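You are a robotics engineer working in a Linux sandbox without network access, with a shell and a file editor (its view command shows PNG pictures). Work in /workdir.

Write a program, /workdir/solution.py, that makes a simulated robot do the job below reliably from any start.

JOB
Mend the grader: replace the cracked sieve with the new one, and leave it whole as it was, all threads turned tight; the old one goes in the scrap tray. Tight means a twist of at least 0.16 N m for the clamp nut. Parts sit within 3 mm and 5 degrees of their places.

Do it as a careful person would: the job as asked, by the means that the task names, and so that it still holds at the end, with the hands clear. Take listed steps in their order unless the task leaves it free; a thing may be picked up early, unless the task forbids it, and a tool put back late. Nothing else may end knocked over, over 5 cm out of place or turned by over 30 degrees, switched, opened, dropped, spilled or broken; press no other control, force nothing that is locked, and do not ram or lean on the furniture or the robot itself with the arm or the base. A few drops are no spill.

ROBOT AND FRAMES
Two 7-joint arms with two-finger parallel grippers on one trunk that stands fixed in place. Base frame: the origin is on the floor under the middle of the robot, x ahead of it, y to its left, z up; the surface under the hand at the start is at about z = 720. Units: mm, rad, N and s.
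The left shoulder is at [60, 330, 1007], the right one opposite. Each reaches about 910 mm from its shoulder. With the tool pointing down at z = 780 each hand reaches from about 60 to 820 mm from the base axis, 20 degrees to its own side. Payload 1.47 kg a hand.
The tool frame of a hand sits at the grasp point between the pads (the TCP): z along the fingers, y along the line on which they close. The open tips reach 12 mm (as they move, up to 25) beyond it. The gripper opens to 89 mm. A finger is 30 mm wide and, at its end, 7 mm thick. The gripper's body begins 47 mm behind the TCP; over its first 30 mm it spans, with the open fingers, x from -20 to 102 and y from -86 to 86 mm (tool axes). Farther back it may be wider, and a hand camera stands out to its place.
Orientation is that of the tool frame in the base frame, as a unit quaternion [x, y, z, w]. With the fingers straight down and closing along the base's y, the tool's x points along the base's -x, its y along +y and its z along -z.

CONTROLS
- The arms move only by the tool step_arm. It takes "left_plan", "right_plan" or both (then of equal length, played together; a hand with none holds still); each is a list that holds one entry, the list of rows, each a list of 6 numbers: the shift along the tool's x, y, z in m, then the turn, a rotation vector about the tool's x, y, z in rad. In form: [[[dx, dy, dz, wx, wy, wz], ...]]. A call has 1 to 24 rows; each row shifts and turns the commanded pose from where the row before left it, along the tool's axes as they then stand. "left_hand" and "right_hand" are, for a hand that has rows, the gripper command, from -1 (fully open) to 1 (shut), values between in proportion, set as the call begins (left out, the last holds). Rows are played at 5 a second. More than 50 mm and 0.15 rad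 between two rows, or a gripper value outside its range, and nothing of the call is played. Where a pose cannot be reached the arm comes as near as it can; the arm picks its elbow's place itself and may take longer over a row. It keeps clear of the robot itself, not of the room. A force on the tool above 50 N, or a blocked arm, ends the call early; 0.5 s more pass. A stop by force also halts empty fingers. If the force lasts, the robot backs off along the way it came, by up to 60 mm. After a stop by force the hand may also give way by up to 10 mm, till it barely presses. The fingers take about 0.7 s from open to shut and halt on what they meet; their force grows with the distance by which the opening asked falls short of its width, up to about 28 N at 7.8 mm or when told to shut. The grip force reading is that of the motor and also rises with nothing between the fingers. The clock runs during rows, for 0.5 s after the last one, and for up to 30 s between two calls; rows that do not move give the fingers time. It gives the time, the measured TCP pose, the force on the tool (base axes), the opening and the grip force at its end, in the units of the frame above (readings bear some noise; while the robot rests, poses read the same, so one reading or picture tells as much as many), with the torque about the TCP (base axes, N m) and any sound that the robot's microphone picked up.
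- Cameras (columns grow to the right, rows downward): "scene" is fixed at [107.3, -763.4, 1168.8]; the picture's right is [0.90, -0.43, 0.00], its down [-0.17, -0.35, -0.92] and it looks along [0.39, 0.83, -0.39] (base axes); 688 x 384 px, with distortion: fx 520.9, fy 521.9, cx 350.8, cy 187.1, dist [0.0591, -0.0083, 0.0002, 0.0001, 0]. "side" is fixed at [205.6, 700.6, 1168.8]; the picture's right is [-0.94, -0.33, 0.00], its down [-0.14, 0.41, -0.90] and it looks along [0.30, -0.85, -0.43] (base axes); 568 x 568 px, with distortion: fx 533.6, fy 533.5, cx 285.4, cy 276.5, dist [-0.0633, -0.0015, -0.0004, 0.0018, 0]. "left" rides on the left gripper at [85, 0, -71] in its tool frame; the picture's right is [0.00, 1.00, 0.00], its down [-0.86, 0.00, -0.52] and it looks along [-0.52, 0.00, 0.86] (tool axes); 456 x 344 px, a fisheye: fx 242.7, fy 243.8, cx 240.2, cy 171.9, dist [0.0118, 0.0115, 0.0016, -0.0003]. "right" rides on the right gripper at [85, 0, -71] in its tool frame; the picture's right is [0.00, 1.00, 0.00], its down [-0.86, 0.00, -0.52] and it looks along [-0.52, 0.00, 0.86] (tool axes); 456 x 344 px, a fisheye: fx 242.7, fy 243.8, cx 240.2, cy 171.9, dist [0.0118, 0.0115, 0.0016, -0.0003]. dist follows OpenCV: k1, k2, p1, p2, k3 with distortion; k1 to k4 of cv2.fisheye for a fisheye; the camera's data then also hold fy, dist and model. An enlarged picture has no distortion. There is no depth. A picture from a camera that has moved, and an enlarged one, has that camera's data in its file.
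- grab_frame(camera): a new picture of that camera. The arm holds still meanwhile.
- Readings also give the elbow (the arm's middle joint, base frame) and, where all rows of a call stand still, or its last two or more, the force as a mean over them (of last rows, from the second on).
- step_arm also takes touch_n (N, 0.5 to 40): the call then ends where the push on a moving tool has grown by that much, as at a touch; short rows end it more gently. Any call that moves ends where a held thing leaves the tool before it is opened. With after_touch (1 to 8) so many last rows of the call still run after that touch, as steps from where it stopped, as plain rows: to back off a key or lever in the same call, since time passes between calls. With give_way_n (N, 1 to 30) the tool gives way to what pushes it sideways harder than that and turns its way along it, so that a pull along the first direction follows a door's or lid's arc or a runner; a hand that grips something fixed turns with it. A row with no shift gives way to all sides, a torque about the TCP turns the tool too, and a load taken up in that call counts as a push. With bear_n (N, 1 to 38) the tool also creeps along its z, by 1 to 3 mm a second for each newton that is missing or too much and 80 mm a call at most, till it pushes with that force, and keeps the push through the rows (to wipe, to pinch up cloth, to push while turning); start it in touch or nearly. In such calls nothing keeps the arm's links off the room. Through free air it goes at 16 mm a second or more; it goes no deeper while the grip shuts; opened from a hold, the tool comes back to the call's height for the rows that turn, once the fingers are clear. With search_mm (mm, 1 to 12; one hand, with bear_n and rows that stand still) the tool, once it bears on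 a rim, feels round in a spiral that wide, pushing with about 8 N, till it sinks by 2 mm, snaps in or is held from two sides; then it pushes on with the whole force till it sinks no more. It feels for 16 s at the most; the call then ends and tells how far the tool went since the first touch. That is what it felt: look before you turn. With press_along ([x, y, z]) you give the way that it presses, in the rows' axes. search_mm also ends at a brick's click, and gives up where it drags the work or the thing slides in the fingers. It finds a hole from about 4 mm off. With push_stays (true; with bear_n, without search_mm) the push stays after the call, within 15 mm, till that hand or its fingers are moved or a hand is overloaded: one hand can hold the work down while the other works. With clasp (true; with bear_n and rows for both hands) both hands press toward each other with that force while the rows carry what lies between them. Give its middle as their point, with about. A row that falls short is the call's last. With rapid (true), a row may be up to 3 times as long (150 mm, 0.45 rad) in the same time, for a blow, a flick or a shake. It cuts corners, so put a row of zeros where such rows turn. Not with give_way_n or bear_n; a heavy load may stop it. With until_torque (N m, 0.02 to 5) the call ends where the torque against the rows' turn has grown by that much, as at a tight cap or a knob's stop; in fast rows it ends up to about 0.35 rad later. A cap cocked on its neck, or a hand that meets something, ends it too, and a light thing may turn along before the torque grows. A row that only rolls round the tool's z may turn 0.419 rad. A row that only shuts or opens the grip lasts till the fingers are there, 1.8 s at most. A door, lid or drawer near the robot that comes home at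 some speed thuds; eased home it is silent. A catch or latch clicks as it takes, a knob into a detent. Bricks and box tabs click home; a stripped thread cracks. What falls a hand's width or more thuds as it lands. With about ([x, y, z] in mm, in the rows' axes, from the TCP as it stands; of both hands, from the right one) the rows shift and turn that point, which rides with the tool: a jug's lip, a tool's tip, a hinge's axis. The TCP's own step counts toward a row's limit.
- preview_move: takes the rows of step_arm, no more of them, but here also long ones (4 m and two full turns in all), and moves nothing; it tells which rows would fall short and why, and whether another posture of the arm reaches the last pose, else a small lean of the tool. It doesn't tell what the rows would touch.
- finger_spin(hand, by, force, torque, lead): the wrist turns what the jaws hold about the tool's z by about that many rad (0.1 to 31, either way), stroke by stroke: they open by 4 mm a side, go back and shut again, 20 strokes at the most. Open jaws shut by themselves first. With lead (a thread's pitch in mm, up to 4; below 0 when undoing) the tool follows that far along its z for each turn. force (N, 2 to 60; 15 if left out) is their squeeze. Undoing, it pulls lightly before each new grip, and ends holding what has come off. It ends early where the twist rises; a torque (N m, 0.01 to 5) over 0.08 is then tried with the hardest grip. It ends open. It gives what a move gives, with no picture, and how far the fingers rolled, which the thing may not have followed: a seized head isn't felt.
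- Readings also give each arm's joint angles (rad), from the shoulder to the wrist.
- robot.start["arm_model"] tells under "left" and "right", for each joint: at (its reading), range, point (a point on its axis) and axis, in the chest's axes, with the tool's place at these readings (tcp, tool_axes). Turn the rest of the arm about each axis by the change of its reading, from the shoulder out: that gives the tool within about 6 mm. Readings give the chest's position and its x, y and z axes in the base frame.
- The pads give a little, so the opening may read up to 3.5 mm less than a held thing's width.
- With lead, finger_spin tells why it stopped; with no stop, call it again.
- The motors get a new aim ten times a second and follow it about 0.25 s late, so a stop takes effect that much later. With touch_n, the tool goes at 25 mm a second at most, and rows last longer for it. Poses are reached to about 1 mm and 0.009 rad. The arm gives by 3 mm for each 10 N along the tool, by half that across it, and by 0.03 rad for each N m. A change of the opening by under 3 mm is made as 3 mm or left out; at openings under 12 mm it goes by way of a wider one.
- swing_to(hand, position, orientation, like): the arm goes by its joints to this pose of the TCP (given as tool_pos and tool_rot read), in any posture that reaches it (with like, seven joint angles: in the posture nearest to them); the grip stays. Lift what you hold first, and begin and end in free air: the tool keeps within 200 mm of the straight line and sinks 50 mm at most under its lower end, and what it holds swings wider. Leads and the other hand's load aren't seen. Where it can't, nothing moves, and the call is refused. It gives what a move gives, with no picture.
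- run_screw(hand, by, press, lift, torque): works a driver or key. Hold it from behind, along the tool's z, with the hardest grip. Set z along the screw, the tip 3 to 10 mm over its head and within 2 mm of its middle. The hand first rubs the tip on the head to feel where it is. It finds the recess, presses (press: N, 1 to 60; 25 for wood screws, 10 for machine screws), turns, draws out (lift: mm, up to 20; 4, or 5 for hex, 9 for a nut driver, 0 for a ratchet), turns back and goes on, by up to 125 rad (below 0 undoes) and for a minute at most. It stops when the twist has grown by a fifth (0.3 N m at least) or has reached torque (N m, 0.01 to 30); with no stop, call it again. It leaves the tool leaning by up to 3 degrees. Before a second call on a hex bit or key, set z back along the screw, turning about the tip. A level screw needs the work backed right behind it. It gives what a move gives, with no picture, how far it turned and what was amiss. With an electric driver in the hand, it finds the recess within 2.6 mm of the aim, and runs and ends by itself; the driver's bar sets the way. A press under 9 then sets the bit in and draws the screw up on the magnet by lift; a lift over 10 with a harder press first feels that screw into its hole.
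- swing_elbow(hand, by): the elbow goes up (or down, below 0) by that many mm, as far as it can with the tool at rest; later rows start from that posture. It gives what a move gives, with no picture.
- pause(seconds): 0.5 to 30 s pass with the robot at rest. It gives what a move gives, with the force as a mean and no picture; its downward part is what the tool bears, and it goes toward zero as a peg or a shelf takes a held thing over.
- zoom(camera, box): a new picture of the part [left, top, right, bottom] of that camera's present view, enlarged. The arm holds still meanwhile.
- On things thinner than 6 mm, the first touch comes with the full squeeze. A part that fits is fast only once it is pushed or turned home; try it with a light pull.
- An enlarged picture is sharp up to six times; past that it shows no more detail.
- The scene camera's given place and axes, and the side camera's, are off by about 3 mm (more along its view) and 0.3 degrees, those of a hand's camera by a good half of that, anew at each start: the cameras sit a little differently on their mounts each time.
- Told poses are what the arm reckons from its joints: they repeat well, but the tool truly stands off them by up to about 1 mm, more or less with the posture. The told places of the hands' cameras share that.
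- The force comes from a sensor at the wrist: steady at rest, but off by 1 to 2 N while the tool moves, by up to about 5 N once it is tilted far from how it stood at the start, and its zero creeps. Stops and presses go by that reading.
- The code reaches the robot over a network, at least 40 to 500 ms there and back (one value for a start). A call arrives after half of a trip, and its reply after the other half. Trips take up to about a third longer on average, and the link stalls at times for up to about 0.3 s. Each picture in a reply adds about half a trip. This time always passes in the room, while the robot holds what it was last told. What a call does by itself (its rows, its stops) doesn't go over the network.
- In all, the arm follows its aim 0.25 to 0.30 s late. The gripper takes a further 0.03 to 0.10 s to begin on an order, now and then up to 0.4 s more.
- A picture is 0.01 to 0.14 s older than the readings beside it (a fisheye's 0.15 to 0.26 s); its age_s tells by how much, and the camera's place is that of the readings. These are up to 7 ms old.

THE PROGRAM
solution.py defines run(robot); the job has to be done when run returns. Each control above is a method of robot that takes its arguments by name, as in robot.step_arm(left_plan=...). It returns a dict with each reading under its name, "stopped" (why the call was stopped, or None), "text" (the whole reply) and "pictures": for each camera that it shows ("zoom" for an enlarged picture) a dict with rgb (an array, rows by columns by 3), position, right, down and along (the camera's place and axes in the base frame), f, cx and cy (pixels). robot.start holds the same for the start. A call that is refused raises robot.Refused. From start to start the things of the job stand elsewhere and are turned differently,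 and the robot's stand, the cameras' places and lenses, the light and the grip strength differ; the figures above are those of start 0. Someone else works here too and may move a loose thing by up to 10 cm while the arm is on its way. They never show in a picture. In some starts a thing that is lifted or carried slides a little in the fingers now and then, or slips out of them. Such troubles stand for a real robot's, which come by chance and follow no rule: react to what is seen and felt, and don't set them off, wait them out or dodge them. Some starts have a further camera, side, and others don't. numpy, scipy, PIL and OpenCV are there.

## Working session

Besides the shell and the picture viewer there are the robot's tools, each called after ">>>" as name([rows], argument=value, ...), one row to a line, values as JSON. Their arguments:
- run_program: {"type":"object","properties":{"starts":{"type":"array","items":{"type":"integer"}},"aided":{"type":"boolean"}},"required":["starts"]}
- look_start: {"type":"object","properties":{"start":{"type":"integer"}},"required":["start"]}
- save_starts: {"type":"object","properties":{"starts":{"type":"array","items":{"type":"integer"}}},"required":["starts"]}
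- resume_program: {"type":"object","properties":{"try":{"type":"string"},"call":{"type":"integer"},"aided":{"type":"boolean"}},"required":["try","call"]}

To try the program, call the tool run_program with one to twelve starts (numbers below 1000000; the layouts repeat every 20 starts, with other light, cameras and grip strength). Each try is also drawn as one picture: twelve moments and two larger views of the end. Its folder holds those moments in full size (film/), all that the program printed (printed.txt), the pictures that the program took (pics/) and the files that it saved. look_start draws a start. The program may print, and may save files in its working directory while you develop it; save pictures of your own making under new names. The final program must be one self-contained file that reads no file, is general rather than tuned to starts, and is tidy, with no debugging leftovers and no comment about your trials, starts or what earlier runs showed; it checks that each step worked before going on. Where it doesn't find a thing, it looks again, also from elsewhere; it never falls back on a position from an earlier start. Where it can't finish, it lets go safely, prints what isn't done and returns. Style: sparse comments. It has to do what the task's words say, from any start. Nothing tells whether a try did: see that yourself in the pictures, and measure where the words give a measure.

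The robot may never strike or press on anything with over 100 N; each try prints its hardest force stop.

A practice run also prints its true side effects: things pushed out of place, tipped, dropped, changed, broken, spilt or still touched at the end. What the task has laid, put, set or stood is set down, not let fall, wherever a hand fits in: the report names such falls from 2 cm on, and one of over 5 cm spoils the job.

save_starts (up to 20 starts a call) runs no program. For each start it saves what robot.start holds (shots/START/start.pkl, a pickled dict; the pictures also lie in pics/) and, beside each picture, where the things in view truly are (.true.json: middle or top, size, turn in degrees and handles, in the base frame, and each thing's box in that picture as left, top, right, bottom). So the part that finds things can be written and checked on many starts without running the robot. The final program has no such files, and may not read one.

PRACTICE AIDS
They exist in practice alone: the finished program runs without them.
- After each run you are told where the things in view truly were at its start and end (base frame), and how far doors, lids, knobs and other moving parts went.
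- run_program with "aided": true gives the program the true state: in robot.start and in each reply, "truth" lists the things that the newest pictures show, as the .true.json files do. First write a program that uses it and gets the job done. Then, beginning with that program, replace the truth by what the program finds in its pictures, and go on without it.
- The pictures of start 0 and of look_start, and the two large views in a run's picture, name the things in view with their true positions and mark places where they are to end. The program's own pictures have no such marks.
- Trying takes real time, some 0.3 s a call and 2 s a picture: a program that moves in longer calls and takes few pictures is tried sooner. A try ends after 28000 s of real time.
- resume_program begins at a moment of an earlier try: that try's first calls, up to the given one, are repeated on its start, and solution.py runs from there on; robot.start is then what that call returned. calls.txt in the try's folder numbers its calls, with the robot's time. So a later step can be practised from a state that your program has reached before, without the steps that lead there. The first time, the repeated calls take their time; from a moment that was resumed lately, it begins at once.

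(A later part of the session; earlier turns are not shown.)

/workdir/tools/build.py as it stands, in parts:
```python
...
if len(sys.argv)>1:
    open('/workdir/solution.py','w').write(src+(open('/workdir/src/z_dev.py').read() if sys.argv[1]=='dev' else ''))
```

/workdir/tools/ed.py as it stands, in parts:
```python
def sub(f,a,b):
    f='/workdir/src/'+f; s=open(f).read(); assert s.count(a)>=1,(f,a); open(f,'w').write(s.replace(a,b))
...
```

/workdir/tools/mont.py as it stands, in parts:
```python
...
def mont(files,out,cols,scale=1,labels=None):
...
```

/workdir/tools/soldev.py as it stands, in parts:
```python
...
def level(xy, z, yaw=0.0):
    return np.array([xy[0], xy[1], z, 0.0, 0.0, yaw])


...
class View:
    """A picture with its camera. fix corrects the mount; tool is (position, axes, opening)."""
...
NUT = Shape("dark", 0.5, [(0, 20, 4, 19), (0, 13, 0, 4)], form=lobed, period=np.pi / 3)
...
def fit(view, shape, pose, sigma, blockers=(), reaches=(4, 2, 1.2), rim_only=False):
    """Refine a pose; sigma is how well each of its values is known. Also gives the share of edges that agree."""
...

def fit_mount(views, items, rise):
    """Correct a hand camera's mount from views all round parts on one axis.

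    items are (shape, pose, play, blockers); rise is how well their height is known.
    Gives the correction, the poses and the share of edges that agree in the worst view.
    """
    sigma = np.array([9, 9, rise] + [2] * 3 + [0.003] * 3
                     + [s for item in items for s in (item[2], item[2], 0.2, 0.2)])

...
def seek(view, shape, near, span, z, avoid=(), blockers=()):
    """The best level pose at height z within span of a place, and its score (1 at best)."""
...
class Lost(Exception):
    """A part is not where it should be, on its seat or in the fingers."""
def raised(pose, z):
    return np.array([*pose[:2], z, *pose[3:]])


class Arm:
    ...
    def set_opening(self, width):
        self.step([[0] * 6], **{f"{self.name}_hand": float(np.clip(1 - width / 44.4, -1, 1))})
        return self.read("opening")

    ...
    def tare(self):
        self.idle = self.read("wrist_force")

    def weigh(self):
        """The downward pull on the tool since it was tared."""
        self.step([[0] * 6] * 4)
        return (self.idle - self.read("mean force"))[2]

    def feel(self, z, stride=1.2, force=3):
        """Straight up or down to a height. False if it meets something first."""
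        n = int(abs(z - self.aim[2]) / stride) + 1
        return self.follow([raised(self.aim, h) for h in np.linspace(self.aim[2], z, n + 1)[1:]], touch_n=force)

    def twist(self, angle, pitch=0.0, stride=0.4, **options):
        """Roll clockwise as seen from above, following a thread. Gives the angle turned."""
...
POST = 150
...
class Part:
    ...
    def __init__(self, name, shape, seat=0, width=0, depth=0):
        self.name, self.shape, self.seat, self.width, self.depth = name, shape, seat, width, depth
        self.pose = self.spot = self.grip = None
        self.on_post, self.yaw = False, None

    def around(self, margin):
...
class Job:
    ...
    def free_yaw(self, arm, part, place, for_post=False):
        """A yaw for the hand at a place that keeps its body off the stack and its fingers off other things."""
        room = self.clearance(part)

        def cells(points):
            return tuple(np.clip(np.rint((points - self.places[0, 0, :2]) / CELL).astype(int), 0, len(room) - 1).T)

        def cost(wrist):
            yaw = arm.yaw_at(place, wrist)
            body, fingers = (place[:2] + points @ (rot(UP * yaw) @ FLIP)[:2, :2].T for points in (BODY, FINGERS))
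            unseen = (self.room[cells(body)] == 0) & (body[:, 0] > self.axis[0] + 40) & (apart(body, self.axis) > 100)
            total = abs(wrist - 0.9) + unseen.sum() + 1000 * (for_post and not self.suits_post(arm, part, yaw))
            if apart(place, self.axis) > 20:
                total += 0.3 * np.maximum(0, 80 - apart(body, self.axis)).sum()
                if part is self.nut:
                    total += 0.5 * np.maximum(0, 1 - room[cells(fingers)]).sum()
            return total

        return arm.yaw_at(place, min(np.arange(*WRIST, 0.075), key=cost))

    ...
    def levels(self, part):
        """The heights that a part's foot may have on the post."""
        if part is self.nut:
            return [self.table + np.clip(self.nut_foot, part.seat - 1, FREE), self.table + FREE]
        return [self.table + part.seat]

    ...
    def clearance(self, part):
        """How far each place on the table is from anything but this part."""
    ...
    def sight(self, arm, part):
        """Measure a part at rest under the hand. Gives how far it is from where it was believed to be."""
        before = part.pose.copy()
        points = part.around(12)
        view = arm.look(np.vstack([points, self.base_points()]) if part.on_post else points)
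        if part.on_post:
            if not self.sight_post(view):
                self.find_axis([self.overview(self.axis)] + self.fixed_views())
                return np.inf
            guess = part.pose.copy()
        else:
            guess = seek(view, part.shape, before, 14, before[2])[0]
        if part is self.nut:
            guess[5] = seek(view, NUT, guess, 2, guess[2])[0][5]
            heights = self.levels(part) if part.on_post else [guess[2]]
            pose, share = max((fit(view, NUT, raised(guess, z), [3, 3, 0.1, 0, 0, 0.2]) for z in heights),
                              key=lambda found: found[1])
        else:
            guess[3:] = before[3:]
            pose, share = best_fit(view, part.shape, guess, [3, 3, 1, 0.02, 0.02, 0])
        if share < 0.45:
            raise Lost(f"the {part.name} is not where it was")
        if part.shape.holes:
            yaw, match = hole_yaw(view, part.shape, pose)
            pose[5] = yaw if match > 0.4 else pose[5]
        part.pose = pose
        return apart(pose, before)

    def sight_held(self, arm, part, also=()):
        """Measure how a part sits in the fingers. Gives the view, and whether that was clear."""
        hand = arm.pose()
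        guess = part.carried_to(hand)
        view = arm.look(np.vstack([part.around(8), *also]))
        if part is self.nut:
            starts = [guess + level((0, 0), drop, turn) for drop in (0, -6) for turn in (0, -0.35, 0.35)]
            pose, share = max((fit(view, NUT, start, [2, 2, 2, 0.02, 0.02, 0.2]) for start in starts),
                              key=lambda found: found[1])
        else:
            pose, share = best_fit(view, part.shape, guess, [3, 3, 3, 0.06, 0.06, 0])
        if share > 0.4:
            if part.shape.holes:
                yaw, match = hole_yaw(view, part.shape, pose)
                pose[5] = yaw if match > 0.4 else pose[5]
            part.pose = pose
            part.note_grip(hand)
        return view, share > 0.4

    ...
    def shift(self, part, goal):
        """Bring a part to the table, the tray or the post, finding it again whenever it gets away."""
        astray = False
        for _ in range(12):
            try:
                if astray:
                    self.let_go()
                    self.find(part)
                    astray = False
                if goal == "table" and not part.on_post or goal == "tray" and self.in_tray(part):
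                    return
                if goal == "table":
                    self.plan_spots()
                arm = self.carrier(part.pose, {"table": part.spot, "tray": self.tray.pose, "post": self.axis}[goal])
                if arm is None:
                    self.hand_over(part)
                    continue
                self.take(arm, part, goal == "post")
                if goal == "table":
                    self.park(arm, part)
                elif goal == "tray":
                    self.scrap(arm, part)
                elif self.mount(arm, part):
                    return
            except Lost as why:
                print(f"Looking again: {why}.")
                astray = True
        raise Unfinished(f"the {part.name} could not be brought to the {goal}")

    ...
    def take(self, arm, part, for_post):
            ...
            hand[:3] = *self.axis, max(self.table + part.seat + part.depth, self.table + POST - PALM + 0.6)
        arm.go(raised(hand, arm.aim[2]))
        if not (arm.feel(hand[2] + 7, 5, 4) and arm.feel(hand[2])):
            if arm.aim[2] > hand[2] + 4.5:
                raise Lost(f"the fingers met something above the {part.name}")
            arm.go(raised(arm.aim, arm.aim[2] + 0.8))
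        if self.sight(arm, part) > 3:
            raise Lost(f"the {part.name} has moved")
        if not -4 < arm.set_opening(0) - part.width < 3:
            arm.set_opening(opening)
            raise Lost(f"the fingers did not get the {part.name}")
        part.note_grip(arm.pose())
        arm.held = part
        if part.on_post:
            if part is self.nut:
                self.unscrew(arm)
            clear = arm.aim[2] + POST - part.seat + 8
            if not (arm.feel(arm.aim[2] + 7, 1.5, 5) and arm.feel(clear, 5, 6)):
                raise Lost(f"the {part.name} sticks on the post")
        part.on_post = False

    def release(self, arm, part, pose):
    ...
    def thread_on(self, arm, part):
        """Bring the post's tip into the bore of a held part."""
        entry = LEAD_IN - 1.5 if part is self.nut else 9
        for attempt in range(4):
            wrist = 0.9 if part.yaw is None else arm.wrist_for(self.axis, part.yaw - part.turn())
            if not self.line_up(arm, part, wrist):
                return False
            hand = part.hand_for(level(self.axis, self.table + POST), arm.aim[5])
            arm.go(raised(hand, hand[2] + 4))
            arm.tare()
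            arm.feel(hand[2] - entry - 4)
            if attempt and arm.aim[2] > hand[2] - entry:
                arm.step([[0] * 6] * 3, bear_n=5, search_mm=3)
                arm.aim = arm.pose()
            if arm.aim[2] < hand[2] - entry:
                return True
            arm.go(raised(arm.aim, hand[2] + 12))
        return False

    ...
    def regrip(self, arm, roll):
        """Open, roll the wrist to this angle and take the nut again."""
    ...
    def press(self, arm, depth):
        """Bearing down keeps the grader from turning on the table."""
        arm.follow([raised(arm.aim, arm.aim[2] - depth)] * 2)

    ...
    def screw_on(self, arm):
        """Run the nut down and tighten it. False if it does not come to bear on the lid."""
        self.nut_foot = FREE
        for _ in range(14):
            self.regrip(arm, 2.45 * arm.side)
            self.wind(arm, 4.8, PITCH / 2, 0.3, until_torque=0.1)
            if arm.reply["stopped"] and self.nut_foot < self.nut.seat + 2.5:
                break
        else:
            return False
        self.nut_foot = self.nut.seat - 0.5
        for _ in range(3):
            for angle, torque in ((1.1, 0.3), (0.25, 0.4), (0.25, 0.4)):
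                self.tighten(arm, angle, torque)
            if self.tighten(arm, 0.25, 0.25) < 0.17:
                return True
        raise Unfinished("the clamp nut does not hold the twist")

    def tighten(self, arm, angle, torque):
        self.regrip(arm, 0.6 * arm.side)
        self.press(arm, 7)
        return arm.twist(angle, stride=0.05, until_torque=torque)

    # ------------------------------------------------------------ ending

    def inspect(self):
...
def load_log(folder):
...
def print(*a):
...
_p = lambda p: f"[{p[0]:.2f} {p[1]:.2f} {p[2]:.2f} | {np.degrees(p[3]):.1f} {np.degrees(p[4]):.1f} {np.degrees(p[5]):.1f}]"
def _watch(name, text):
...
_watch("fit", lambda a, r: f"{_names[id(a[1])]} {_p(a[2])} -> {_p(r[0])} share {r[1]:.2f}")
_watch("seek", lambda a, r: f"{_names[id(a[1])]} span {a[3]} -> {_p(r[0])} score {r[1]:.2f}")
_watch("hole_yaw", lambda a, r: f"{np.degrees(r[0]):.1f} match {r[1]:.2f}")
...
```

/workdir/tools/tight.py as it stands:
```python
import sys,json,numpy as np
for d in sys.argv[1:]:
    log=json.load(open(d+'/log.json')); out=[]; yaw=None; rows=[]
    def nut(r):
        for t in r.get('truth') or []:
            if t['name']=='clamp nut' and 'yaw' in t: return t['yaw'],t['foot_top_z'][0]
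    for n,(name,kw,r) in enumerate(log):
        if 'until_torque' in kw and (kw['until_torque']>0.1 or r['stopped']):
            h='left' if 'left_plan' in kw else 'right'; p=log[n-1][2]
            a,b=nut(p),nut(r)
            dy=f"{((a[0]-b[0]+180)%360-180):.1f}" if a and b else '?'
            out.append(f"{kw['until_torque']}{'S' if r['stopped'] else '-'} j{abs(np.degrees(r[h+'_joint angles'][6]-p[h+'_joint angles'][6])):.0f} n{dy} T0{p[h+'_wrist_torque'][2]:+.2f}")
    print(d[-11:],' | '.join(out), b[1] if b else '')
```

```bash
cd /workdir; python tools/tight.py runs/029_* | cut -c1-600; for d in runs/029_*; do echo $d $(grep -c lifts_off $d/log.txt); done
```

```text
29_start103 0.2- j220 n136.0 T0-0.01 | 0.2- j270 n85.0 T0-0.01 | 0.2- j270 n85.0 T0+0.00 | 0.2- j270 n85.0 T0+0.00 | 0.2- j270 n85.0 T0+0.00 | 0.2- j270 n85.0 T0-0.01 | 0.2- j270 n85.0 T0-0.02 | 0.2- j205 n151.0 T0+0.01 | 0.15- j50 n-51.0 T0-0.01 | 0.1S j145 n147.0 T0-0.02 | 0.3S j38 n32.0 T0-0.02 | 0.4- j14 n8.0 T0+0.04 | 0.4S j5 n6.0 T0+0.12 | 0.25S j1 n0.0 T0-0.06 858.0
29_start111 0.2- j214 n137.0 T0-0.02 | 0.2- j263 n85.0 T0+0.01 | 0.2- j263 n85.0 T0+0.00 | 0.2- j263 n85.0 T0+0.01 | 0.2- j264 n84.0 T0+0.00 | 0.2- j263 n85.0 T0+0.00 | 0.2- j264 n85.0 T0+0.01 | 0.2- j200 n151.0 T0+0.01 | 0.15- j49 n-51.0 T0+0.02 | 0.1S j154 n162.0 T0+0.02 | 0.3S j27 n21.0 T0-0.03 | 0.4S j10 n10.0 T0+0.03 | 0.4S j13 n1.0 T0-0.05 | 0.25S j10 n0.0 T0+0.15 | 0.3S j12 n1.0 T0-0.09 | 0.4S j11 n0.0 T0-0.02 | 0.4S j13 n1.0 T0-0.10 | 0.25S j13 n1.0 T0+0.05 | 0.3S j13 n0.0 T0-0.08 | 0.4S j13 n0.0 T0+0.11 | 0.4S j13 n0.0 T0+0.04 | 0.25S j4 n-1.0 T0+0.02 858.0
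29_start124 0.2- j210 n136.0 T0-0.02 | 0.2- j257 n85.0 T0+0.00 | 0.2- j257 n86.0 T0+0.00 | 0.2- j258 n85.0 T0-0.02 | 0.2- j258 n86.0 T0+0.00 | 0.2- j258 n85.0 T0-0.01 | 0.2- j258 n85.0 T0+0.00 | 0.2- j197 n151.0 T0-0.01 | 0.15- j49 n-52.0 T0+0.00 | 0.1S j139 n149.0 T0+0.00 | 0.3S j33 n35.0 T0+0.08 | 0.4S j3 n2.0 T0-0.07 | 0.4S j8 n1.0 T0-0.02 | 0.25S j5 n0.0 T0-0.03 858.0
29_start138 0.2- j212 n136.0 T0-0.04 | 0.2- j261 n85.0 T0-0.01 | 0.2- j261 n85.0 T0-0.01 | 0.2- j261 n85.0 T0-0.01 | 0.2- j261 n85.0 T0-0.01 | 0.2- j262 n85.0 T0-0.01 | 0.2- j262 n84.0 T0-0.02 | 0.2- j200 n150.0 T0+0.01 | 0.15- j49 n-51.0 T0-0.01 | 0.1S j145 n153.0 T0+0.01 | 0.3S j27 n29.0 T0-0.01 | 0.4S j9 n9.0 T0-0.03 | 0.4S j6 n0.0 T0-0.06 | 0.25S j6 n0.0 T0-0.03 858.0
29_start147 0.2- j215 n137.0 T0-0.02 | 0.2- j262 n84.0 T0+0.00 | 0.2- j263 n85.0 T0+0.00 | 0.2- j264 n85.0 T0+0.00 | 0.2- j263 n85.0 T0+0.02 | 0.2- j263 n86.0 T0+0.01 | 0.2- j264 n84.0 T0+0.04 | 0.2- j200 n150.0 T0+0.01 | 0.15- j49 n-51.0 T0+0.01 | 0.1S j153 n160.0 T0+0.00 | 0.3S j25 n22.0 T0+0.03 | 0.4S j6 n6.0 T0-0.17 | 0.4S j8 n4.0 T0+0.07 | 0.25S j8 n0.0 T0-0.05 858.0
29_start152 0.2- j220 n136.0 T0-0.01 | 0.2- j270 n85.0 T0-0.01 | 0.2- j270 n85.0 T0+0.00 | 0.2- j270 n85.0 T0+0.00 | 0.2- j270 n84.0 T0-0.01 | 0.2- j270 n85.0 T0-0.01 | 0.2- j270 n86.0 T0-0.01 | 0.2- j206 n150.0 T0+0.00 | 0.15- j50 n-51.0 T0+0.00 | 0.1S j155 n157.0 T0-0.01 | 0.3S j26 n26.0 T0+0.07 | 0.4S j9 n9.0 T0+0.05 | 0.4S j5 n0.0 T0-0.03 | 0.25S j4 n0.0 T0-0.11 858.0
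29_start166 0.2- j212 n137.0 T0-0.04 | 0.2- j262 n85.0 T0+0.01 | 0.2- j262 n85.0 T0+0.00 | 0.2- j262 n84.0 T0-0.01 | 0.2- j262 n85.0 T0-0.02 | 0.2- j262 n85.0 T0+0.02 | 0.2- j262 n85.0 T0+0.00 | 0.2- j200 n151.0 T0+0.01 | 0.15- j49 n-52.0 T0+0.02 | 0.1S j147 n156.0 T0-0.02 | 0.3S j28 n29.0 T0-0.07 | 0.4S j4 n4.0 T0+0.07 | 0.4S j3 n1.0 T0-0.06 | 0.25S j4 n0.0 T0-0.04 858.0
29_start179 0.2- j217 n137.0 T0-0.03 | 0.2- j266 n85.0 T0+0.02 | 0.2- j267 n85.0 T0-0.01 | 0.2- j267 n85.0 T0-0.03 | 0.2- j267 n85.0 T0-0.01 | 0.2- j266 n85.0 T0-0.03 | 0.2- j268 n85.0 T0+0.00 | 0.2- j203 n151.0 T0+0.01 | 0.15- j50 n-52.0 T0+0.04 | 0.1S j209 n-144.0 T0+0.02 | 0.3S j23 n24.0 T0-0.01 | 0.4S j10 n9.0 T0+0.10 | 0.4S j4 n0.0 T0+0.06 | 0.25S j3 n0.0 T0-0.03 858.0
29_start194 0.2- j212 n136.0 T0-0.03 | 0.2- j260 n85.0 T0+0.00 | 0.2- j260 n85.0 T0+0.00 | 0.2- j260 n85.0 T0-0.01 | 0.2- j259 n85.0 T0+0.00 | 0.2- j259 n85.0 T0-0.02 | 0.2- j260 n85.0 T0+0.00 | 0.2- j197 n151.0 T0-0.01 | 0.15- j48 n-51.0 T0+0.01 | 0.1S j150 n155.0 T0+0.01 | 0.3S j27 n26.0 T0+0.00 | 0.4S j9 n9.0 T0-0.03 | 0.4S j10 n2.0 T0-0.10 | 0.25S j4 n-1.0 T0-0.04 858.0
29_start200 0.2- j219 n136.0 T0-0.04 | 0.2- j269 n85.0 T0-0.03 | 0.2- j270 n85.0 T0-0.01 | 0.2- j270 n85.0 T0+0.01 | 0.2- j270 n85.0 T0+0.01 | 0.2- j270 n85.0 T0+0.01 | 0.2- j271 n85.0 T0-0.01 | 0.2- j205 n151.0 T0+0.00 | 0.15- j50 n-52.0 T0+0.02 | 0.1S j155 n160.0 T0-0.02 | 0.3S j20 n21.0 T0+0.10 | 0.4S j10 n8.0 T0+0.16 | 0.4S j8 n8.0 T0+0.19 | 0.25S j1 n-1.0 T0+0.02 858.0
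029_start25 0.2- j209 n137.0 T0-0.02 | 0.2- j258 n85.0 T0+0.03 | 0.2- j258 n85.0 T0+0.00 | 0.2- j258 n85.0 T0+0.00 | 0.2- j258 n85.0 T0+0.01 | 0.2- j258 n85.0 T0+0.01 | 0.2- j258 n85.0 T0+0.01 | 0.2- j197 n151.0 T0+0.02 | 0.15- j47 n-51.0 T0+0.01 | 0.1S j154 n164.0 T0+0.02 | 0.3S j21 n21.0 T0+0.04 | 0.4S j8 n9.0 T0-0.04 | 0.4S j5 n0.0 T0+0.02 | 0.25S j4 n0.0 T0-0.06 858.0
029_start45 0.2- j209 n137.0 T0-0.03 | 0.2- j258 n85.0 T0-0.02 | 0.2- j258 n85.0 T0+0.00 | 0.2- j258 n85.0 T0+0.00 | 0.2- j258 n85.0 T0+0.00 | 0.2- j258 n85.0 T0-0.01 | 0.2- j258 n84.0 T0-0.01 | 0.2- j197 n150.0 T0+0.00 | 0.15- j47 n-51.0 T0+0.02 | 0.1S j157 n167.0 T0+0.03 | 0.3S j16 n16.0 T0-0.11 | 0.4S j8 n9.0 T0-0.02 | 0.4S j11 n9.0 T0-0.12 | 0.25S j1 n-1.0 T0+0.02 858.0
runs/029_start103 1
runs/029_start111 1
runs/029_start124 1
runs/029_start138 1
runs/029_start147 1
runs/029_start152 1
runs/029_start166 1
runs/029_start179 1
runs/029_start194 1
runs/029_start200 1
runs/029_start25 1
runs/029_start45 1
```

```bash
cd /workdir; grep -E "^ *#(23[89]|24[0-8]|9[2-9]|10[01]) " runs/029_start179/log.txt | cut -c1-190; echo; grep -E "^ *#(10[1-9]|11[0-2]|12[3-6]|13[6-9]|14[01]) " runs/029_start166/log.txt | cut -c1-190; cat tools/mont.py
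```

```text
   #92 t190.7 r 3r {'touch_n': 6} p[507.9, -48.9, 916.4] F[0.0, 0.4, -0.8] T0.01 o40.0 j-2.417  
   #93 t196.1 r 24r {} p[556.1, -153.8, 918.9] F[-0.2, 0.3, -0.5] T0.0 o40.0 j0.431  
   #94 t198.2 r 7r {} p[565.6, -173.6, 919.2] F[0.0, 0.2, -0.4] T0.01 o40.0 j0.981  
   #95 t200.6 r 9r {} p[565.4, -173.7, 791.9] F[-0.1, 0.3, -0.4] T0.01 o40.0 j1.002  
 #96 fit NUT [565.06 -173.97 765.03 | -0.2 -0.1 143.5] -> [564.11 -175.93 767.16 | 0.8 0.2 144.4] share 0.35
 #96 fit NUT [565.06 -173.97 765.03 | -0.2 -0.1 123.4] -> [565.11 -173.43 766.24 | -0.4 -0.7 109.3] share 0.76
 #96 fit NUT [565.06 -173.97 765.03 | -0.2 -0.1 163.5] -> [565.07 -173.40 766.19 | -0.5 -0.7 169.3] share 0.76
 #96 fit NUT [565.06 -173.97 759.03 | -0.2 -0.1 143.5] -> [560.19 -172.78 757.01 | -2.7 -0.3 132.7] share 0.45
 #96 fit NUT [565.06 -173.97 759.03 | -0.2 -0.1 123.4] -> [565.04 -173.39 766.15 | -0.4 -0.6 109.4] share 0.78
 #96 fit NUT [565.06 -173.97 759.03 | -0.2 -0.1 163.5] -> [565.07 -173.49 766.03 | -1.1 -1.0 169.6] share 0.69
   #97 t202.3 r 3r {} p[565.3, -175.0, 791.6] F[0.1, 0.3, -0.6] T0.0 o40.0 j0.988  
   #98 t204.6 r 8r {'touch_n': 4} p[565.9, -174.5, 755.8] F[-0.1, 0.1, -0.6] T0.0 o40.0 j0.99  
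   #99 t207.3 r 16r {'touch_n': 3} p[566.0, -174.5, 747.1] F[-0.2, 0.0, 0.3] T0.0 o40.0 j0.99 STOP 
   #100 t208.3 r 1r {'right_hand': -0.3513513513513513} p[566.0, -174.5, 747.1] F[-0.1, 0.1, 0.0] T0.01 o59.6 j0.99  
   #101 t210.0 r 5r {} p[565.5, -174.6, 782.0] F[0.1, -0.1, -0.6] T0.0 o59.6 j0.988  
 #238 fit BASE [507.73 -48.82 720.23 | 0.0 0.0 0.0] -> [508.14 -49.08 720.23 | 0.0 -0.0 0.0] share 0.97
 #238 best_fit LID [508.14 -49.08 830.23 | 0.0 0.0 0.0] -> [508.09 -48.68 831.06 | 0.2 -0.1 0.0] share 0.85
   #239 t452.4 r 3r {} p[507.9, -49.0, 920.1] F[0.0, 0.0, -0.1] T0.0 o50.0 j-2.142  
   #240 t457.8 r 24r {} p[559.6, -161.5, 920.3] F[-0.2, -0.4, 0.0] T0.0 o50.0 j0.675  
   #241 t459.5 r 5r {} p[565.1, -173.5, 920.2] F[-0.3, 0.0, -0.1] T-0.01 o50.0 j0.979  
   #242 t461.5 r 7r {} p[564.4, -173.7, 785.8] F[-0.1, 0.2, 0.2] T0.0 o50.0 j0.977  
   #243 t462.6 r 1r {'right_hand': -0.5315315315315317} p[564.4, -173.7, 785.9] F[-0.2, 0.0, 0.1] T0.0 o68.1 j0.977  
 #244 seek NUT span 14 -> [566.84 -173.45 720.36 | 0.0 0.0 51.6] score 0.91
 #244 seek NUT span 2 -> [564.84 -173.45 720.36 | 0.0 0.0 51.6] score 0.91
 #244 fit NUT [566.84 -173.45 720.36 | 0.0 0.0 51.6] -> [564.85 -173.82 720.51 | 0.0 0.0 49.8] share 0.67
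   #245 t464.1 r 3r {} p[564.4, -173.7, 785.9] F[-0.3, 0.0, 0.2] T0.0 o68.1 j0.977  
   #246 t466.1 r 7r {'touch_n': 4} p[565.2, -173.9, 754.1] F[-0.1, 0.0, 0.0] T0.0 o68.1 j0.976  
   #247 t468.0 r 6r {'touch_n': 3} p[565.0, -174.0, 746.9] F[0.0, 0.3, -0.1] T0.0 o68.1 j0.976  
 #248 seek NUT span 14 -> [566.85 -173.82 720.51 | 0.0 0.0 0.0] score 0.76
 #248 seek NUT span 2 -> [564.85 -173.82 720.51 | 0.0 0.0 0.0] score 0.76
 #248 fit NUT [566.85 -173.82 720.51 | 0.0 0.0 0.0] -> [566.56 -174.45 720.66 | 0.0 0.0 -2.3] share 0.39

 #101 seek NUT span 14 -> [415.00 -288.00 720.06 | 0.0 0.0 51.6] score 0.97
 #101 seek NUT span 2 -> [413.00 -288.00 720.06 | 0.0 0.0 51.6] score 0.97
 #101 fit NUT [415.00 -288.00 720.06 | 0.0 0.0 51.6] -> [414.59 -289.57 720.03 | -0.0 -0.0 46.3] share 0.75
   #102 t215.2 r 8r {} p[415.3, -289.4, 920.2] F[-0.2, 0.1, -0.3] T0.0 o60.1 j-2.314  
   #103 t218.1 r 11r {} p[556.6, -49.3, 906.8] F[0.0, -0.1, -0.2] T0.0 o60.1 j-2.107  
 #104 fit BASE [557.17 -49.61 720.06 | 0.0 0.0 0.0] -> [557.06 -49.53 720.06 | 0.0 -0.0 -0.0] share 0.99
 #104 best_fit LID [557.06 -49.53 830.06 | 0.0 0.0 0.0] -> [557.16 -49.39 829.79 | 0.1 0.0 0.0] share 0.89
   #105 t219.8 r 3r {} p[556.6, -49.5, 906.8] F[0.0, 0.0, -0.2] T0.0 o60.1 j-2.107  
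   #106 t221.9 r 7r {'touch_n': 4} p[556.9, -49.7, 872.6] F[-0.2, 0.0, -0.3] T0.01 o60.1 j-2.091  
   #107 t223.8 r 6r {'touch_n': 3} p[557.1, -49.5, 865.6] F[-0.2, -0.2, -0.3] T0.01 o60.1 j-2.086  
 #108 fit BASE [557.06 -49.53 720.06 | 0.0 0.0 0.0] -> [556.99 -49.88 720.06 | 0.0 -0.0 0.0] share 0.98
 #108 best_fit LID [556.99 -49.88 830.06 | 0.1 0.0 0.0] -> [557.20 -49.76 830.09 | -0.0 -0.1 0.0] share 0.83
   #109 t225.5 r 1r {'right_hand': 1.0} p[557.0, -49.5, 865.6] F[-0.2, -0.2, -0.4] T0.01 o29.2 j-2.087  
   #110 t227.2 r 5r {'touch_n': 5} p[556.6, -49.8, 872.6] F[-0.2, -0.3, -1.8] T0.01 o29.2 j-2.091  
   #111 t228.4 r 9r {'touch_n': 6} p[556.1, -50.3, 876.4] F[0.1, 0.0, -1.5] T0.0 o29.2 j-2.091 STOP 
   #112 t230.2 r 24r {'touch_n': 3} p[556.9, -49.0, 865.6] F[-0.2, -0.3, -0.2] T0.0 o29.2 j-2.086 STOP 
 #123 fit BASE [557.02 -49.71 720.06 | 0.0 0.0 0.0] -> [557.21 -49.73 720.06 | 0.0 -0.0 -0.0] share 1.00
 #123 best_fit LID [557.21 -49.73 830.06 | -0.1 0.1 0.0] -> [557.51 -49.19 830.23 | -0.0 0.0 0.0] share 0.87
   #124 t246.9 r 1r {'right_hand': 1.0} p[557.5, -49.3, 865.9] F[-0.3, -0.3, -0.1] T0.0 o29.2 j-2.084  
   #125 t248.6 r 5r {'touch_n': 5} p[556.6, -49.5, 873.0] F[-0.3, -0.2, -1.7] T0.0 o29.2 j-2.087  
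   #126 t249.8 r 9r {'touch_n': 6} p[556.9, -49.4, 875.5] F[0.1, 0.0, -0.7] T0.01 o28.9 j-2.087 STOP 
   #136 t264.6 r 8r {'touch_n': 4} p[556.8, -49.5, 872.6] F[-0.1, -0.3, -0.2] T0.0 o58.0 j-2.084  
   #137 t266.5 r 6r {'touch_n': 3} p[557.3, -49.4, 865.5] F[-0.2, -0.1, -0.3] T0.01 o58.0 j-2.08  
 #138 fit BASE [557.10 -49.60 720.06 | 0.0 0.0 0.0] -> [556.81 -49.55 720.06 | -0.0 -0.0 -0.0] share 1.00
 #138 best_fit LID [556.81 -49.55 830.06 | -0.1 -0.0 0.0] -> [557.18 -49.14 829.76 | -0.1 -0.1 0.0] share 0.81
   #139 t268.7 r 1r {'right_hand': 1.0} p[557.3, -49.4, 865.7] F[-0.1, -0.2, -0.1] T0.01 o28.9 j-2.08  
   #140 t270.4 r 5r {'touch_n': 5} p[556.6, -49.9, 872.8] F[-0.1, -0.2, -0.8] T-0.01 o28.9 j-2.084  
   #141 t272.8 r 9r {'touch_n': 6} p[557.1, -50.0, 914.5] F[-0.1, -0.1, -0.9] T-0.01 o28.9 j-2.105  
import sys, cv2, numpy as np
def mont(files,out,cols,scale=1,labels=None):
    ims=[cv2.imread(f) if isinstance(f,str) else f for f in files]
    if scale!=1: ims=[cv2.resize(i,None,fx=scale,fy=scale,interpolation=cv2.INTER_AREA if scale<1 else cv2.INTER_CUBIC) for i in ims]
    h=max(i.shape[0] for i in ims); w=max(i.shape[1] for i in ims)
    rows=(len(ims)+cols-1)//cols
    M=np.zeros((rows*h,cols*w,3),np.uint8)
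    for k,i in enumerate(ims):
        r,c=divmod(k,cols); M[r*h:r*h+i.shape[0],c*w:c*w+i.shape[1]]=i
        lab=labels[k] if labels else (files[k] if isinstance(files[k],str) else str(k))
        cv2.putText(M,lab[-30:],(c*w+3,r*h+14),0,0.45,(0,0,255),1)
    cv2.imwrite(out,M)
if __name__=='__main__':
    mont(sys.argv[4:],sys.argv[1],int(sys.argv[2]),float(sys.argv[3]))
```

```bash
cd /workdir; python - <<'EOF'
import sys,json; sys.path.insert(0,'tools')
import soldev as S, numpy as np
from mont import mont
log=S.load_log('runs/029_start166')
for n in (111,126):
    print(n,[l for l in log[n][2]['text'].split('\n') if not l.startswith(('left_','right_j','chest'))][:14], log[n][2]['stopped'])
log=S.load_log('runs/029_start179')
fs=[log[n][2]['pictures']['zoom']['file'] for n in (244,248,368)]
mont(fs,'view/a.png',3,0.8)
print([ (t['centre'],t['yaw']) for t in log[248][2]['truth'] if t['name']=='clamp nut'])
EOF
grep -E "^ *#(36[0-9]|37[0-9]|38[0-3]) " runs/029_start179/log.txt | cut -c1-170
```

```text
111 ['t: 228.4', 'right_tool_pos: [556.1, -50.3, 876.4]', 'right_tool_rot: [0.193, 0.981, 0.0, 0.0]', 'right_wrist_force: [0.1, 0.0, -1.5]', 'right_wrist_torque: [-0.04, -0.01, 0.0]', 'right_opening: 29.2', 'right_grasp_force: 27.8', 'right_elbow: [227.1, -284.9, 1249.2]', "right joints allow a turn about the tool's z of: [5.934, -1.396]", "stopped in row 3 (right hand): the force on the tool changed by as much as was asked; the commanded pose now lies on the row's line, as far along as the tool got"] stopped in row 3 (right hand): the force on the tool changed by as much as was asked; the commanded pose now lies on the row's line, as far along as the tool got
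126 ['t: 249.8', 'right_tool_pos: [556.9, -49.4, 875.5]', 'right_tool_rot: [0.193, 0.981, -0.001, -0.001]', 'right_wrist_force: [0.1, 0.0, -0.7]', 'right_wrist_torque: [0.0, 0.01, 0.01]', 'right_opening: 28.9', 'right_grasp_force: 27.9', 'right_elbow: [228.9, -285.1, 1248.1]', "right joints allow a turn about the tool's z of: [5.934, -1.396]", "stopped in row 3 (right hand): the force on the tool changed by as much as was asked; the commanded pose now lies on the row's line, as far along as the tool got"] stopped in row 3 (right hand): the force on the tool changed by as much as was asked; the commanded pose now lies on the row's line, as far along as the tool got
[([565.0, -175.0, 730.0], 79.0)]
 #360 seek NUT span 130 -> [567.07 -173.73 720.23 | 0.0 0.0 51.6] score 0.99
   #361 t712.6 r 24r {} p[556.1, -173.2, 926.4] F[0.1, -0.3, 0.0] T0.01 o68.1 j0.407  
   #362 t714.7 r 7r {} p[566.8, -173.6, 920.3] F[-0.1, -0.4, 0.0] T0.01 o68.1 j0.986  
   #363 t716.9 r 8r {} p[567.4, -173.9, 785.2] F[-0.1, -0.5, -0.1] T0.01 o68.1 j0.99  
 #364 seek NUT span 14 -> [567.07 -173.73 720.23 | 0.0 0.0 51.6] score 0.91
 #364 seek NUT span 2 -> [565.07 -173.73 720.23 | 0.0 0.0 51.6] score 0.91
 #364 fit NUT [567.07 -173.73 720.23 | 0.0 0.0 51.6] -> [565.35 -173.90 720.37 | 0.0 0.0 49.6] share 0.69
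   #365 t718.4 r 3r {} p[565.0, -173.6, 785.3] F[-0.3, -0.5, -0.3] T0.01 o68.1 j0.991  
   #366 t720.5 r 7r {'touch_n': 4} p[565.5, -173.6, 754.0] F[0.2, -0.5, -0.1] T0.01 o68.1 j0.991  
   #367 t722.3 r 6r {'touch_n': 3} p[565.4, -173.8, 746.9] F[-0.1, -0.5, -0.1] T0.02 o68.1 j0.991  
 #368 seek NUT span 14 -> [565.35 -173.90 720.37 | 0.0 0.0 51.6] score 0.71
 #368 seek NUT span 2 -> [563.35 -173.90 720.37 | 0.0 0.0 51.6] score 0.71
 #368 fit NUT [565.35 -173.90 720.37 | 0.0 0.0 51.6] -> [564.42 -173.14 720.50 | 0.0 0.0 49.5] share 0.65
   #369 t723.8 r 1r {'right_hand': 1.0} p[565.4, -173.8, 747.0] F[0.0, -0.4, 0.1] T0.01 o40.0 j0.991  
   #370 t726.4 r 10r {} p[565.4, -173.8, 920.7] F[0.0, -0.7, -0.3] T0.0 o40.0 j0.986  
   #371 t731.9 r 24r {} p[513.2, -60.1, 910.7] F[0.0, -0.4, -0.3] T0.01 o40.0 j-1.838  
   #372 t733.5 r 5r {} p[507.8, -48.5, 910.1] F[-0.1, -0.4, -0.2] T0.01 o40.0 j-2.133  
 #373 fit NUT [508.84 -48.83 883.59 | -0.1 0.2 -111.2] -> [507.66 -48.23 884.35 | 0.2 0.6 -111.0] share 0.96
 #373 fit NUT [508.84 -48.83 883.59 | -0.1 0.2 -131.3] -> [507.63 -48.22 884.41 | 0.3 0.6 -110.9] share 0.91
 #373 fit NUT [508.84 -48.83 883.59 | -0.1 0.2 -91.2] -> [507.54 -48.13 884.52 | 0.5 0.7 -110.7] share 0.90
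 #373 fit NUT [508.84 -48.83 877.59 | -0.1 0.2 -111.2] -> [507.70 -48.27 884.33 | 0.2 0.5 -111.0] share 0.96
 #373 fit NUT [508.84 -48.83 877.59 | -0.1 0.2 -131.3] -> [506.37 -48.94 883.68 | -0.1 -0.8 -129.4] share 0.34
 #373 fit NUT [508.84 -48.83 877.59 | -0.1 0.2 -91.2] -> [508.19 -47.58 883.45 | -0.5 -0.1 -104.2] share 0.38
 #373 fit BASE [508.14 -49.08 720.23 | 0.0 0.0 0.0] -> [508.00 -48.86 720.23 | 0.0 -0.0 0.0] share 0.97
   #374 t735.6 r 5r {} p[508.4, -48.7, 899.5] F[-0.2, -0.4, -0.2] T0.01 o40.0 j-2.121  
   #375 t737.6 r 9r {'touch_n': 3} p[508.8, -49.0, 895.7] F[-0.3, -0.8, 0.0] T0.01 o40.0 j-2.119 STOP 
   #376 t739.2 r 5r {} p[508.7, -49.2, 907.9] F[-0.1, -0.6, -0.4] T0.01 o40.0 j-2.126  
   #377 t740.5 r 3r {} p[507.6, -48.5, 909.7] F[-0.2, -0.6, -0.5] T0.0 o40.0 j-2.135  
 #378 fit NUT [507.71 -48.33 883.95 | 0.0 0.0 -110.5] -> [507.56 -48.04 884.19 | 0.8 -0.0 -109.6] share 0.93
 #378 fit NUT [507.71 -48.33 883.95 | 0.0 0.0 -130.6] -> [507.42 -47.99 884.29 | 0.9 0.2 -109.6] share 0.91
 #378 fit NUT [507.71 -48.33 883.95 | 0.0 0.0 -90.5] -> [507.33 -47.91 884.39 | 1.0 0.2 -109.5] share 0.92
 #378 fit NUT [507.71 -48.33 877.95 | 0.0 0.0 -110.5] -> [507.60 -48.08 884.11 | 0.7 -0.0 -109.8] share 0.93
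 #378 fit NUT [507.71 -48.33 877.95 | 0.0 0.0 -130.6] -> [506.64 -49.40 883.15 | -0.2 -0.9 -125.1] share 0.37
 #378 fit NUT [507.71 -48.33 877.95 | 0.0 0.0 -90.5] -> [507.22 -47.54 884.26 | 0.7 0.6 -106.6] share 0.55
 #378 fit BASE [508.00 -48.86 720.23 | 0.0 0.0 0.0] -> [508.09 -48.67 720.23 | 0.0 -0.0 0.0] share 0.96
   #379 t742.5 r 5r {} p[508.3, -48.7, 899.6] F[-0.1, -0.6, -0.4] T0.02 o40.0 j-2.117  
   #380 t744.4 r 9r {'touch_n': 3} p[508.6, -48.8, 895.3] F[-0.1, -1.1, -0.4] T0.02 o40.0 j-2.114 STOP 
   #381 t761.8 r 3r {'bear_n': 5, 'search_mm': 3} p[507.2, -50.3, 892.8] F[6.3, -0.3, 3.7] T0.02 o40.0 j-2.1  ['the right tool went since the first touch: [-1.2, -0.4, 0.
   #382 t763.7 r 1r {'right_hand': -0.21621621621621623} p[507.8, -50.3, 892.6] F[-0.2, -0.6, 0.0] T0.01 o53.6 j-2.1  
   #383 t764.6 r 1r {} p[502.4, -49.3, 889.0] F[-0.5, -0.7, 0.0] T0.01 o53.6 j-2.44  
```

View /workdir/view/a.png

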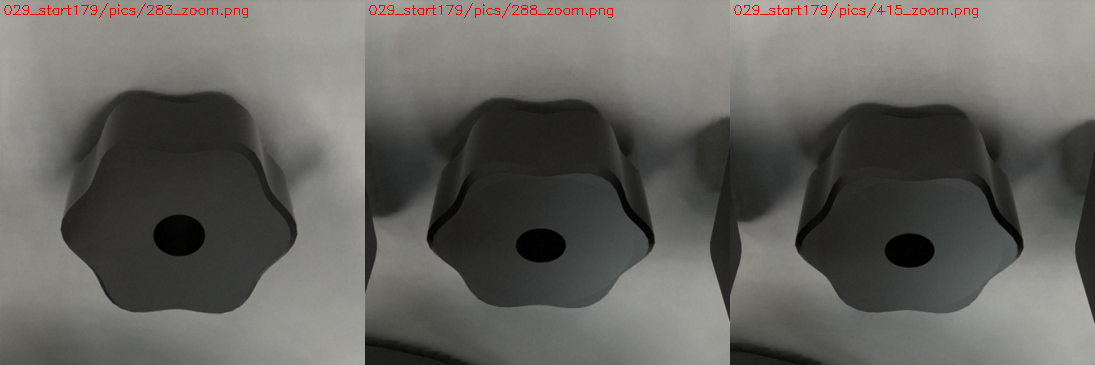

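```bash
cd /workdir; for d in runs/02[1-9]_*; do f=$d/log.txt; [ -f $f ] || f=$d/printed.txt; grep -H -B1 "left the fingers" $f | grep -v "^--" | sed -e 's/runs\///; s/\/log.txt//' | cut -c1-150; done; grep -h "Looking again" runs/02[1-9]_*/printed.txt | sort | uniq -c
```

```text
021_start11-   #153 t331.0 l 5r {'touch_n': 5} p[506.9, 0.2, 833.5] F[-0.8, 0.8, 2.6] T0.0 o8.1 j-2.677 STOP 
021_start11:the cracked sieve has left the fingers: looking again
021_start11-   #256 t535.3 l 10r {} p[374.6, 71.7, 856.3] F[-0.1, -0.4, 0.0] T-0.02 o0.0 j-2.684 STOP ['stopped in row 5 (left hand): the held thing l
021_start11:the lid has left the fingers: looking again
023_start11-   #229 t489.0 l 10r {} p[380.0, 87.9, 839.5] F[0.5, 0.0, 0.0] T0.0 o0.0 j-2.564 STOP ['stopped in row 5 (left hand): the held thing left 
023_start11:Looking again: the lid has left the fingers.
025_start23-   #182 t368.8 l 10r {} p[418.5, -79.5, 830.9] F[-0.8, -0.1, -0.2] T-0.03 o0.0 j-2.023 STOP ['stopped in row 4 (left hand): the held thing
025_start23:Looking again: the new sieve has left the fingers.
025_start31-   #205 t380.6 l 10r {} p[380.3, 202.5, 919.3] F[-0.3, -0.4, -0.4] T0.0 o0.0 j-2.375 STOP ['heard: thud', 'stopped in row 9 (left hand): t
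025_start31:Looking again: the red sieve has left the fingers.
025_start39-   #209 t389.4 l 10r {} p[503.2, 291.9, 836.9] F[-0.3, -0.3, -0.4] T0.0 o0.0 j-2.215 STOP ['stopped in row 5 (left hand): the held thing l
025_start39:Looking again: the red sieve has left the fingers.
025_start39-   #223 t408.2 l 10r {} p[506.2, 291.7, 854.5] F[-0.2, -0.5, 0.1] T0.0 o0.0 j-2.213 STOP ['stopped in row 5 (left hand): the held thing le
025_start39:Looking again: the red sieve has left the fingers.
029_start147-   #134 t282.7 l 13r {'touch_n': 6} p[507.1, -0.4, 860.6] F[1.4, -1.2, -0.6] T-0.01 o8.0 j-2.108 STOP ['stopped in row 5 (left hand): the
029_start147:Looking again: the red sieve has left the fingers.
     11 Looking again: the clamp nut is not where it was.
      1 Looking again: the clamp nut sticks on the post.
      1 Looking again: the cracked sieve sticks on the post.
      1 Looking again: the fingers did not get the lid.
      1 Looking again: the fingers met something above the red sieve.
      1 Looking again: the lid has left the fingers.
      1 Looking again: the lid is not where it was.
      2 Looking again: the lid sticks on the post.
      1 Looking again: the new sieve does not go down the post.
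      1 Looking again: the new sieve has left the fingers.
      4 Looking again: the new sieve is not where it was.
      4 Looking again: the red sieve has left the fingers.
      1 Looking again: the red sieve is not where it was.
```

```bash
cd /workdir; python - <<'EOF'
import sys; sys.path.insert(0,'tools')
from ed import *
sub('a_vision.py','''def fit_mount(views''','''def fit_nut(view, poses, sigma):
    """The best fit from any of the poses, each tried with the lobes turned four ways."""
    starts = [pose + level((0, 0), 0, turn) for pose in poses for turn in np.arange(4) * NUT.period / 4]
    return max((fit(view, NUT, start, sigma) for start in starts), key=lambda f: f[1])


def fit_mount(views''')
sub('d_job.py','''            guess[5] = seek(view, NUT, guess, 2, guess[2])[0][5]
            heights = self.levels(part) if part.on_post else [guess[2]]
            pose, share = max((fit(view, NUT, raised(guess, z), [3, 3, 0.1, 0, 0, 0.2]) for z in heights),
                              key=lambda found: found[1])
''','''            guesses = [raised(guess, z) for z in self.levels(part)] if part.on_post else [guess, before]
            pose, share = fit_nut(view, guesses, [3, 3, 0.1, 0, 0, 0.2])
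''')
sub('d_job.py','''            starts = [guess + level((0, 0), drop, turn) for drop in (0, -6) for turn in (0, -0.35, 0.35)]
            pose, share = max((fit(view, NUT, start, [2, 2, 2, 0.02, 0.02, 0.2]) for start in starts),
                              key=lambda found: found[1])
''','''            pose, share = fit_nut(view, [guess, raised(guess, guess[2] - 6)], [2, 2, 2, 0.02, 0.02, 0.2])
''')
sub('d_job.py','''        if not -4 < arm.set_opening(0) - part.width < 3:
            arm.set_opening(opening)
''','''        arm.tare()
        if not -4 < arm.set_opening(0) - part.width < 3:
            arm.set_opening(opening)
''')
sub('d_job.py','''            clear = arm.aim[2] + POST - part.seat + 8
            if not (arm.feel(arm.aim[2] + 7, 1.5, 5) and arm.feel(clear, 5, 6)):
                raise Lost(f"the {part.name} sticks on the post")
        part.on_post = False
''','''            self.draw_off(arm, part)
        part.on_post = False

    def draw_off(self, arm, part):
        """Up the post. After a jolt it goes on slowly, unless the grader hangs on the part."""
        clear = arm.aim[2] + POST - part.seat + 8
        for z, stride in ((arm.aim[2] + 7, 1.5), (clear, 5), (clear, 1.5), (clear, 1.5)):
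            if not arm.feel(z, stride, 5.5):
                if arm.weigh() > 2.8:
                    break
            elif z == clear:
                return
        raise Lost(f"the {part.name} sticks on the post")
''')
sub('d_job.py','''            if self.tighten(arm, 0.25, 0.25) < 0.17:
''','''            if self.tighten(arm, 0.3, 0.25):
''')
sub('d_job.py','''    def tighten(self, arm, angle, torque):
        self.regrip(arm, 0.6 * arm.side)
        self.press(arm, 7)
        return arm.twist(angle, stride=0.05, until_torque=torque)
''','''    def tighten(self, arm, angle, torque):
        """A slow stroke. True if the nut took the torque."""
        self.regrip(arm, 0.6 * arm.side)
        self.press(arm, 7)
        arm.twist(angle, stride=0.05, until_torque=torque)
        return bool(arm.reply["stopped"])
''')
sub('d_job.py','''        self.on_post, self.yaw = False, None
''','''        self.on_post, self.yaw, self.setbacks = False, None, 0
''')
sub('d_job.py','''        room = self.clearance(part)

        def cells''','''        room = self.clearance(part)
        favoured = 0.9 + 0.4 * (part.setbacks % 3)

        def cells''')
sub('d_job.py','''total = abs(wrist - 0.9) + unseen''','''total = abs(wrist - favoured) + unseen''')
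sub('d_job.py','''                print(f"Looking again: {why}.")
''','''                print(f"Looking again: {why}.")
                part.setbacks += 1
''')
sub('z_dev.py','''_watch("seek",''','''_watch("fit_nut", lambda a, r: f"NUT {_p(a[1][0])} -> {_p(r[0])} share {r[1]:.2f}")
_watch("seek",''')
EOF
python tools/build.py dev; cp solution.py tools/soldev.py
cat > tools/t_nut.py <<'EOF'
import sys,time,re; sys.path.insert(0,'/workdir/tools')
import soldev as S, numpy as np
from scipy.spatial.transform import Rotation
S.REPLAY=True
class X: n=0
S.SPY=X
d='runs/029_start179'
log=S.load_log(d)
class R: start=log[0][2]
job=S.Job(R)
m=[l for l in open(d+'/log.txt') if 'fit_mount' in l][-1]
v=[float(x) for x in re.findall(r'-?\d+\.\d*',m.split("['")[0])]; fix=np.array(v[:3]+[x/1000 for x in v[3:6]])
def view(n):
    cam=log[n][1]['camera']; r=next(log[m][2] for m in range(n,0,-1) if cam+'_tool_pos' in log[m][2])
    tool=(np.array(r[cam+'_tool_pos']),Rotation.from_quat(r[cam+'_tool_rot']).as_matrix(),r[cam+'_opening'])
    arm=job.arms[cam=='right']
    return S.View({**list(log[n][2]['pictures'].values())[0],'position':tool[0]+tool[1]@arm.mount},fix,tool)
for n in (244,248,260,272,284,368):
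    t=time.time(); S.fit_nut(view(n),[S.level((566.85,-173.82),720.5,0)],[3,3,.1,0,0,.2]); print(round(time.time()-t,2))
EOF
python tools/t_nut.py
```

```text
 #0 fit_nut NUT [566.85 -173.82 720.50 | 0.0 0.0 0.0] -> [564.93 -173.89 720.64 | 0.0 -0.0 -10.1] share 0.67
0.17
 #0 fit_nut NUT [566.85 -173.82 720.50 | 0.0 0.0 0.0] -> [564.76 -173.39 720.66 | 0.0 0.0 49.4] share 0.67
0.16
 #0 fit_nut NUT [566.85 -173.82 720.50 | 0.0 0.0 0.0] -> [565.03 -173.49 720.65 | 0.0 0.0 49.6] share 0.66
0.16
 #0 fit_nut NUT [566.85 -173.82 720.50 | 0.0 0.0 0.0] -> [564.56 -172.98 720.61 | 0.0 0.0 49.6] share 0.65
0.15
 #0 fit_nut NUT [566.85 -173.82 720.50 | 0.0 0.0 0.0] -> [565.00 -173.50 720.65 | 0.0 0.0 49.5] share 0.66
0.17
 #0 fit_nut NUT [566.85 -173.82 720.50 | 0.0 0.0 0.0] -> [564.56 -173.28 720.63 | 0.0 0.0 49.4] share 0.67
0.17
```

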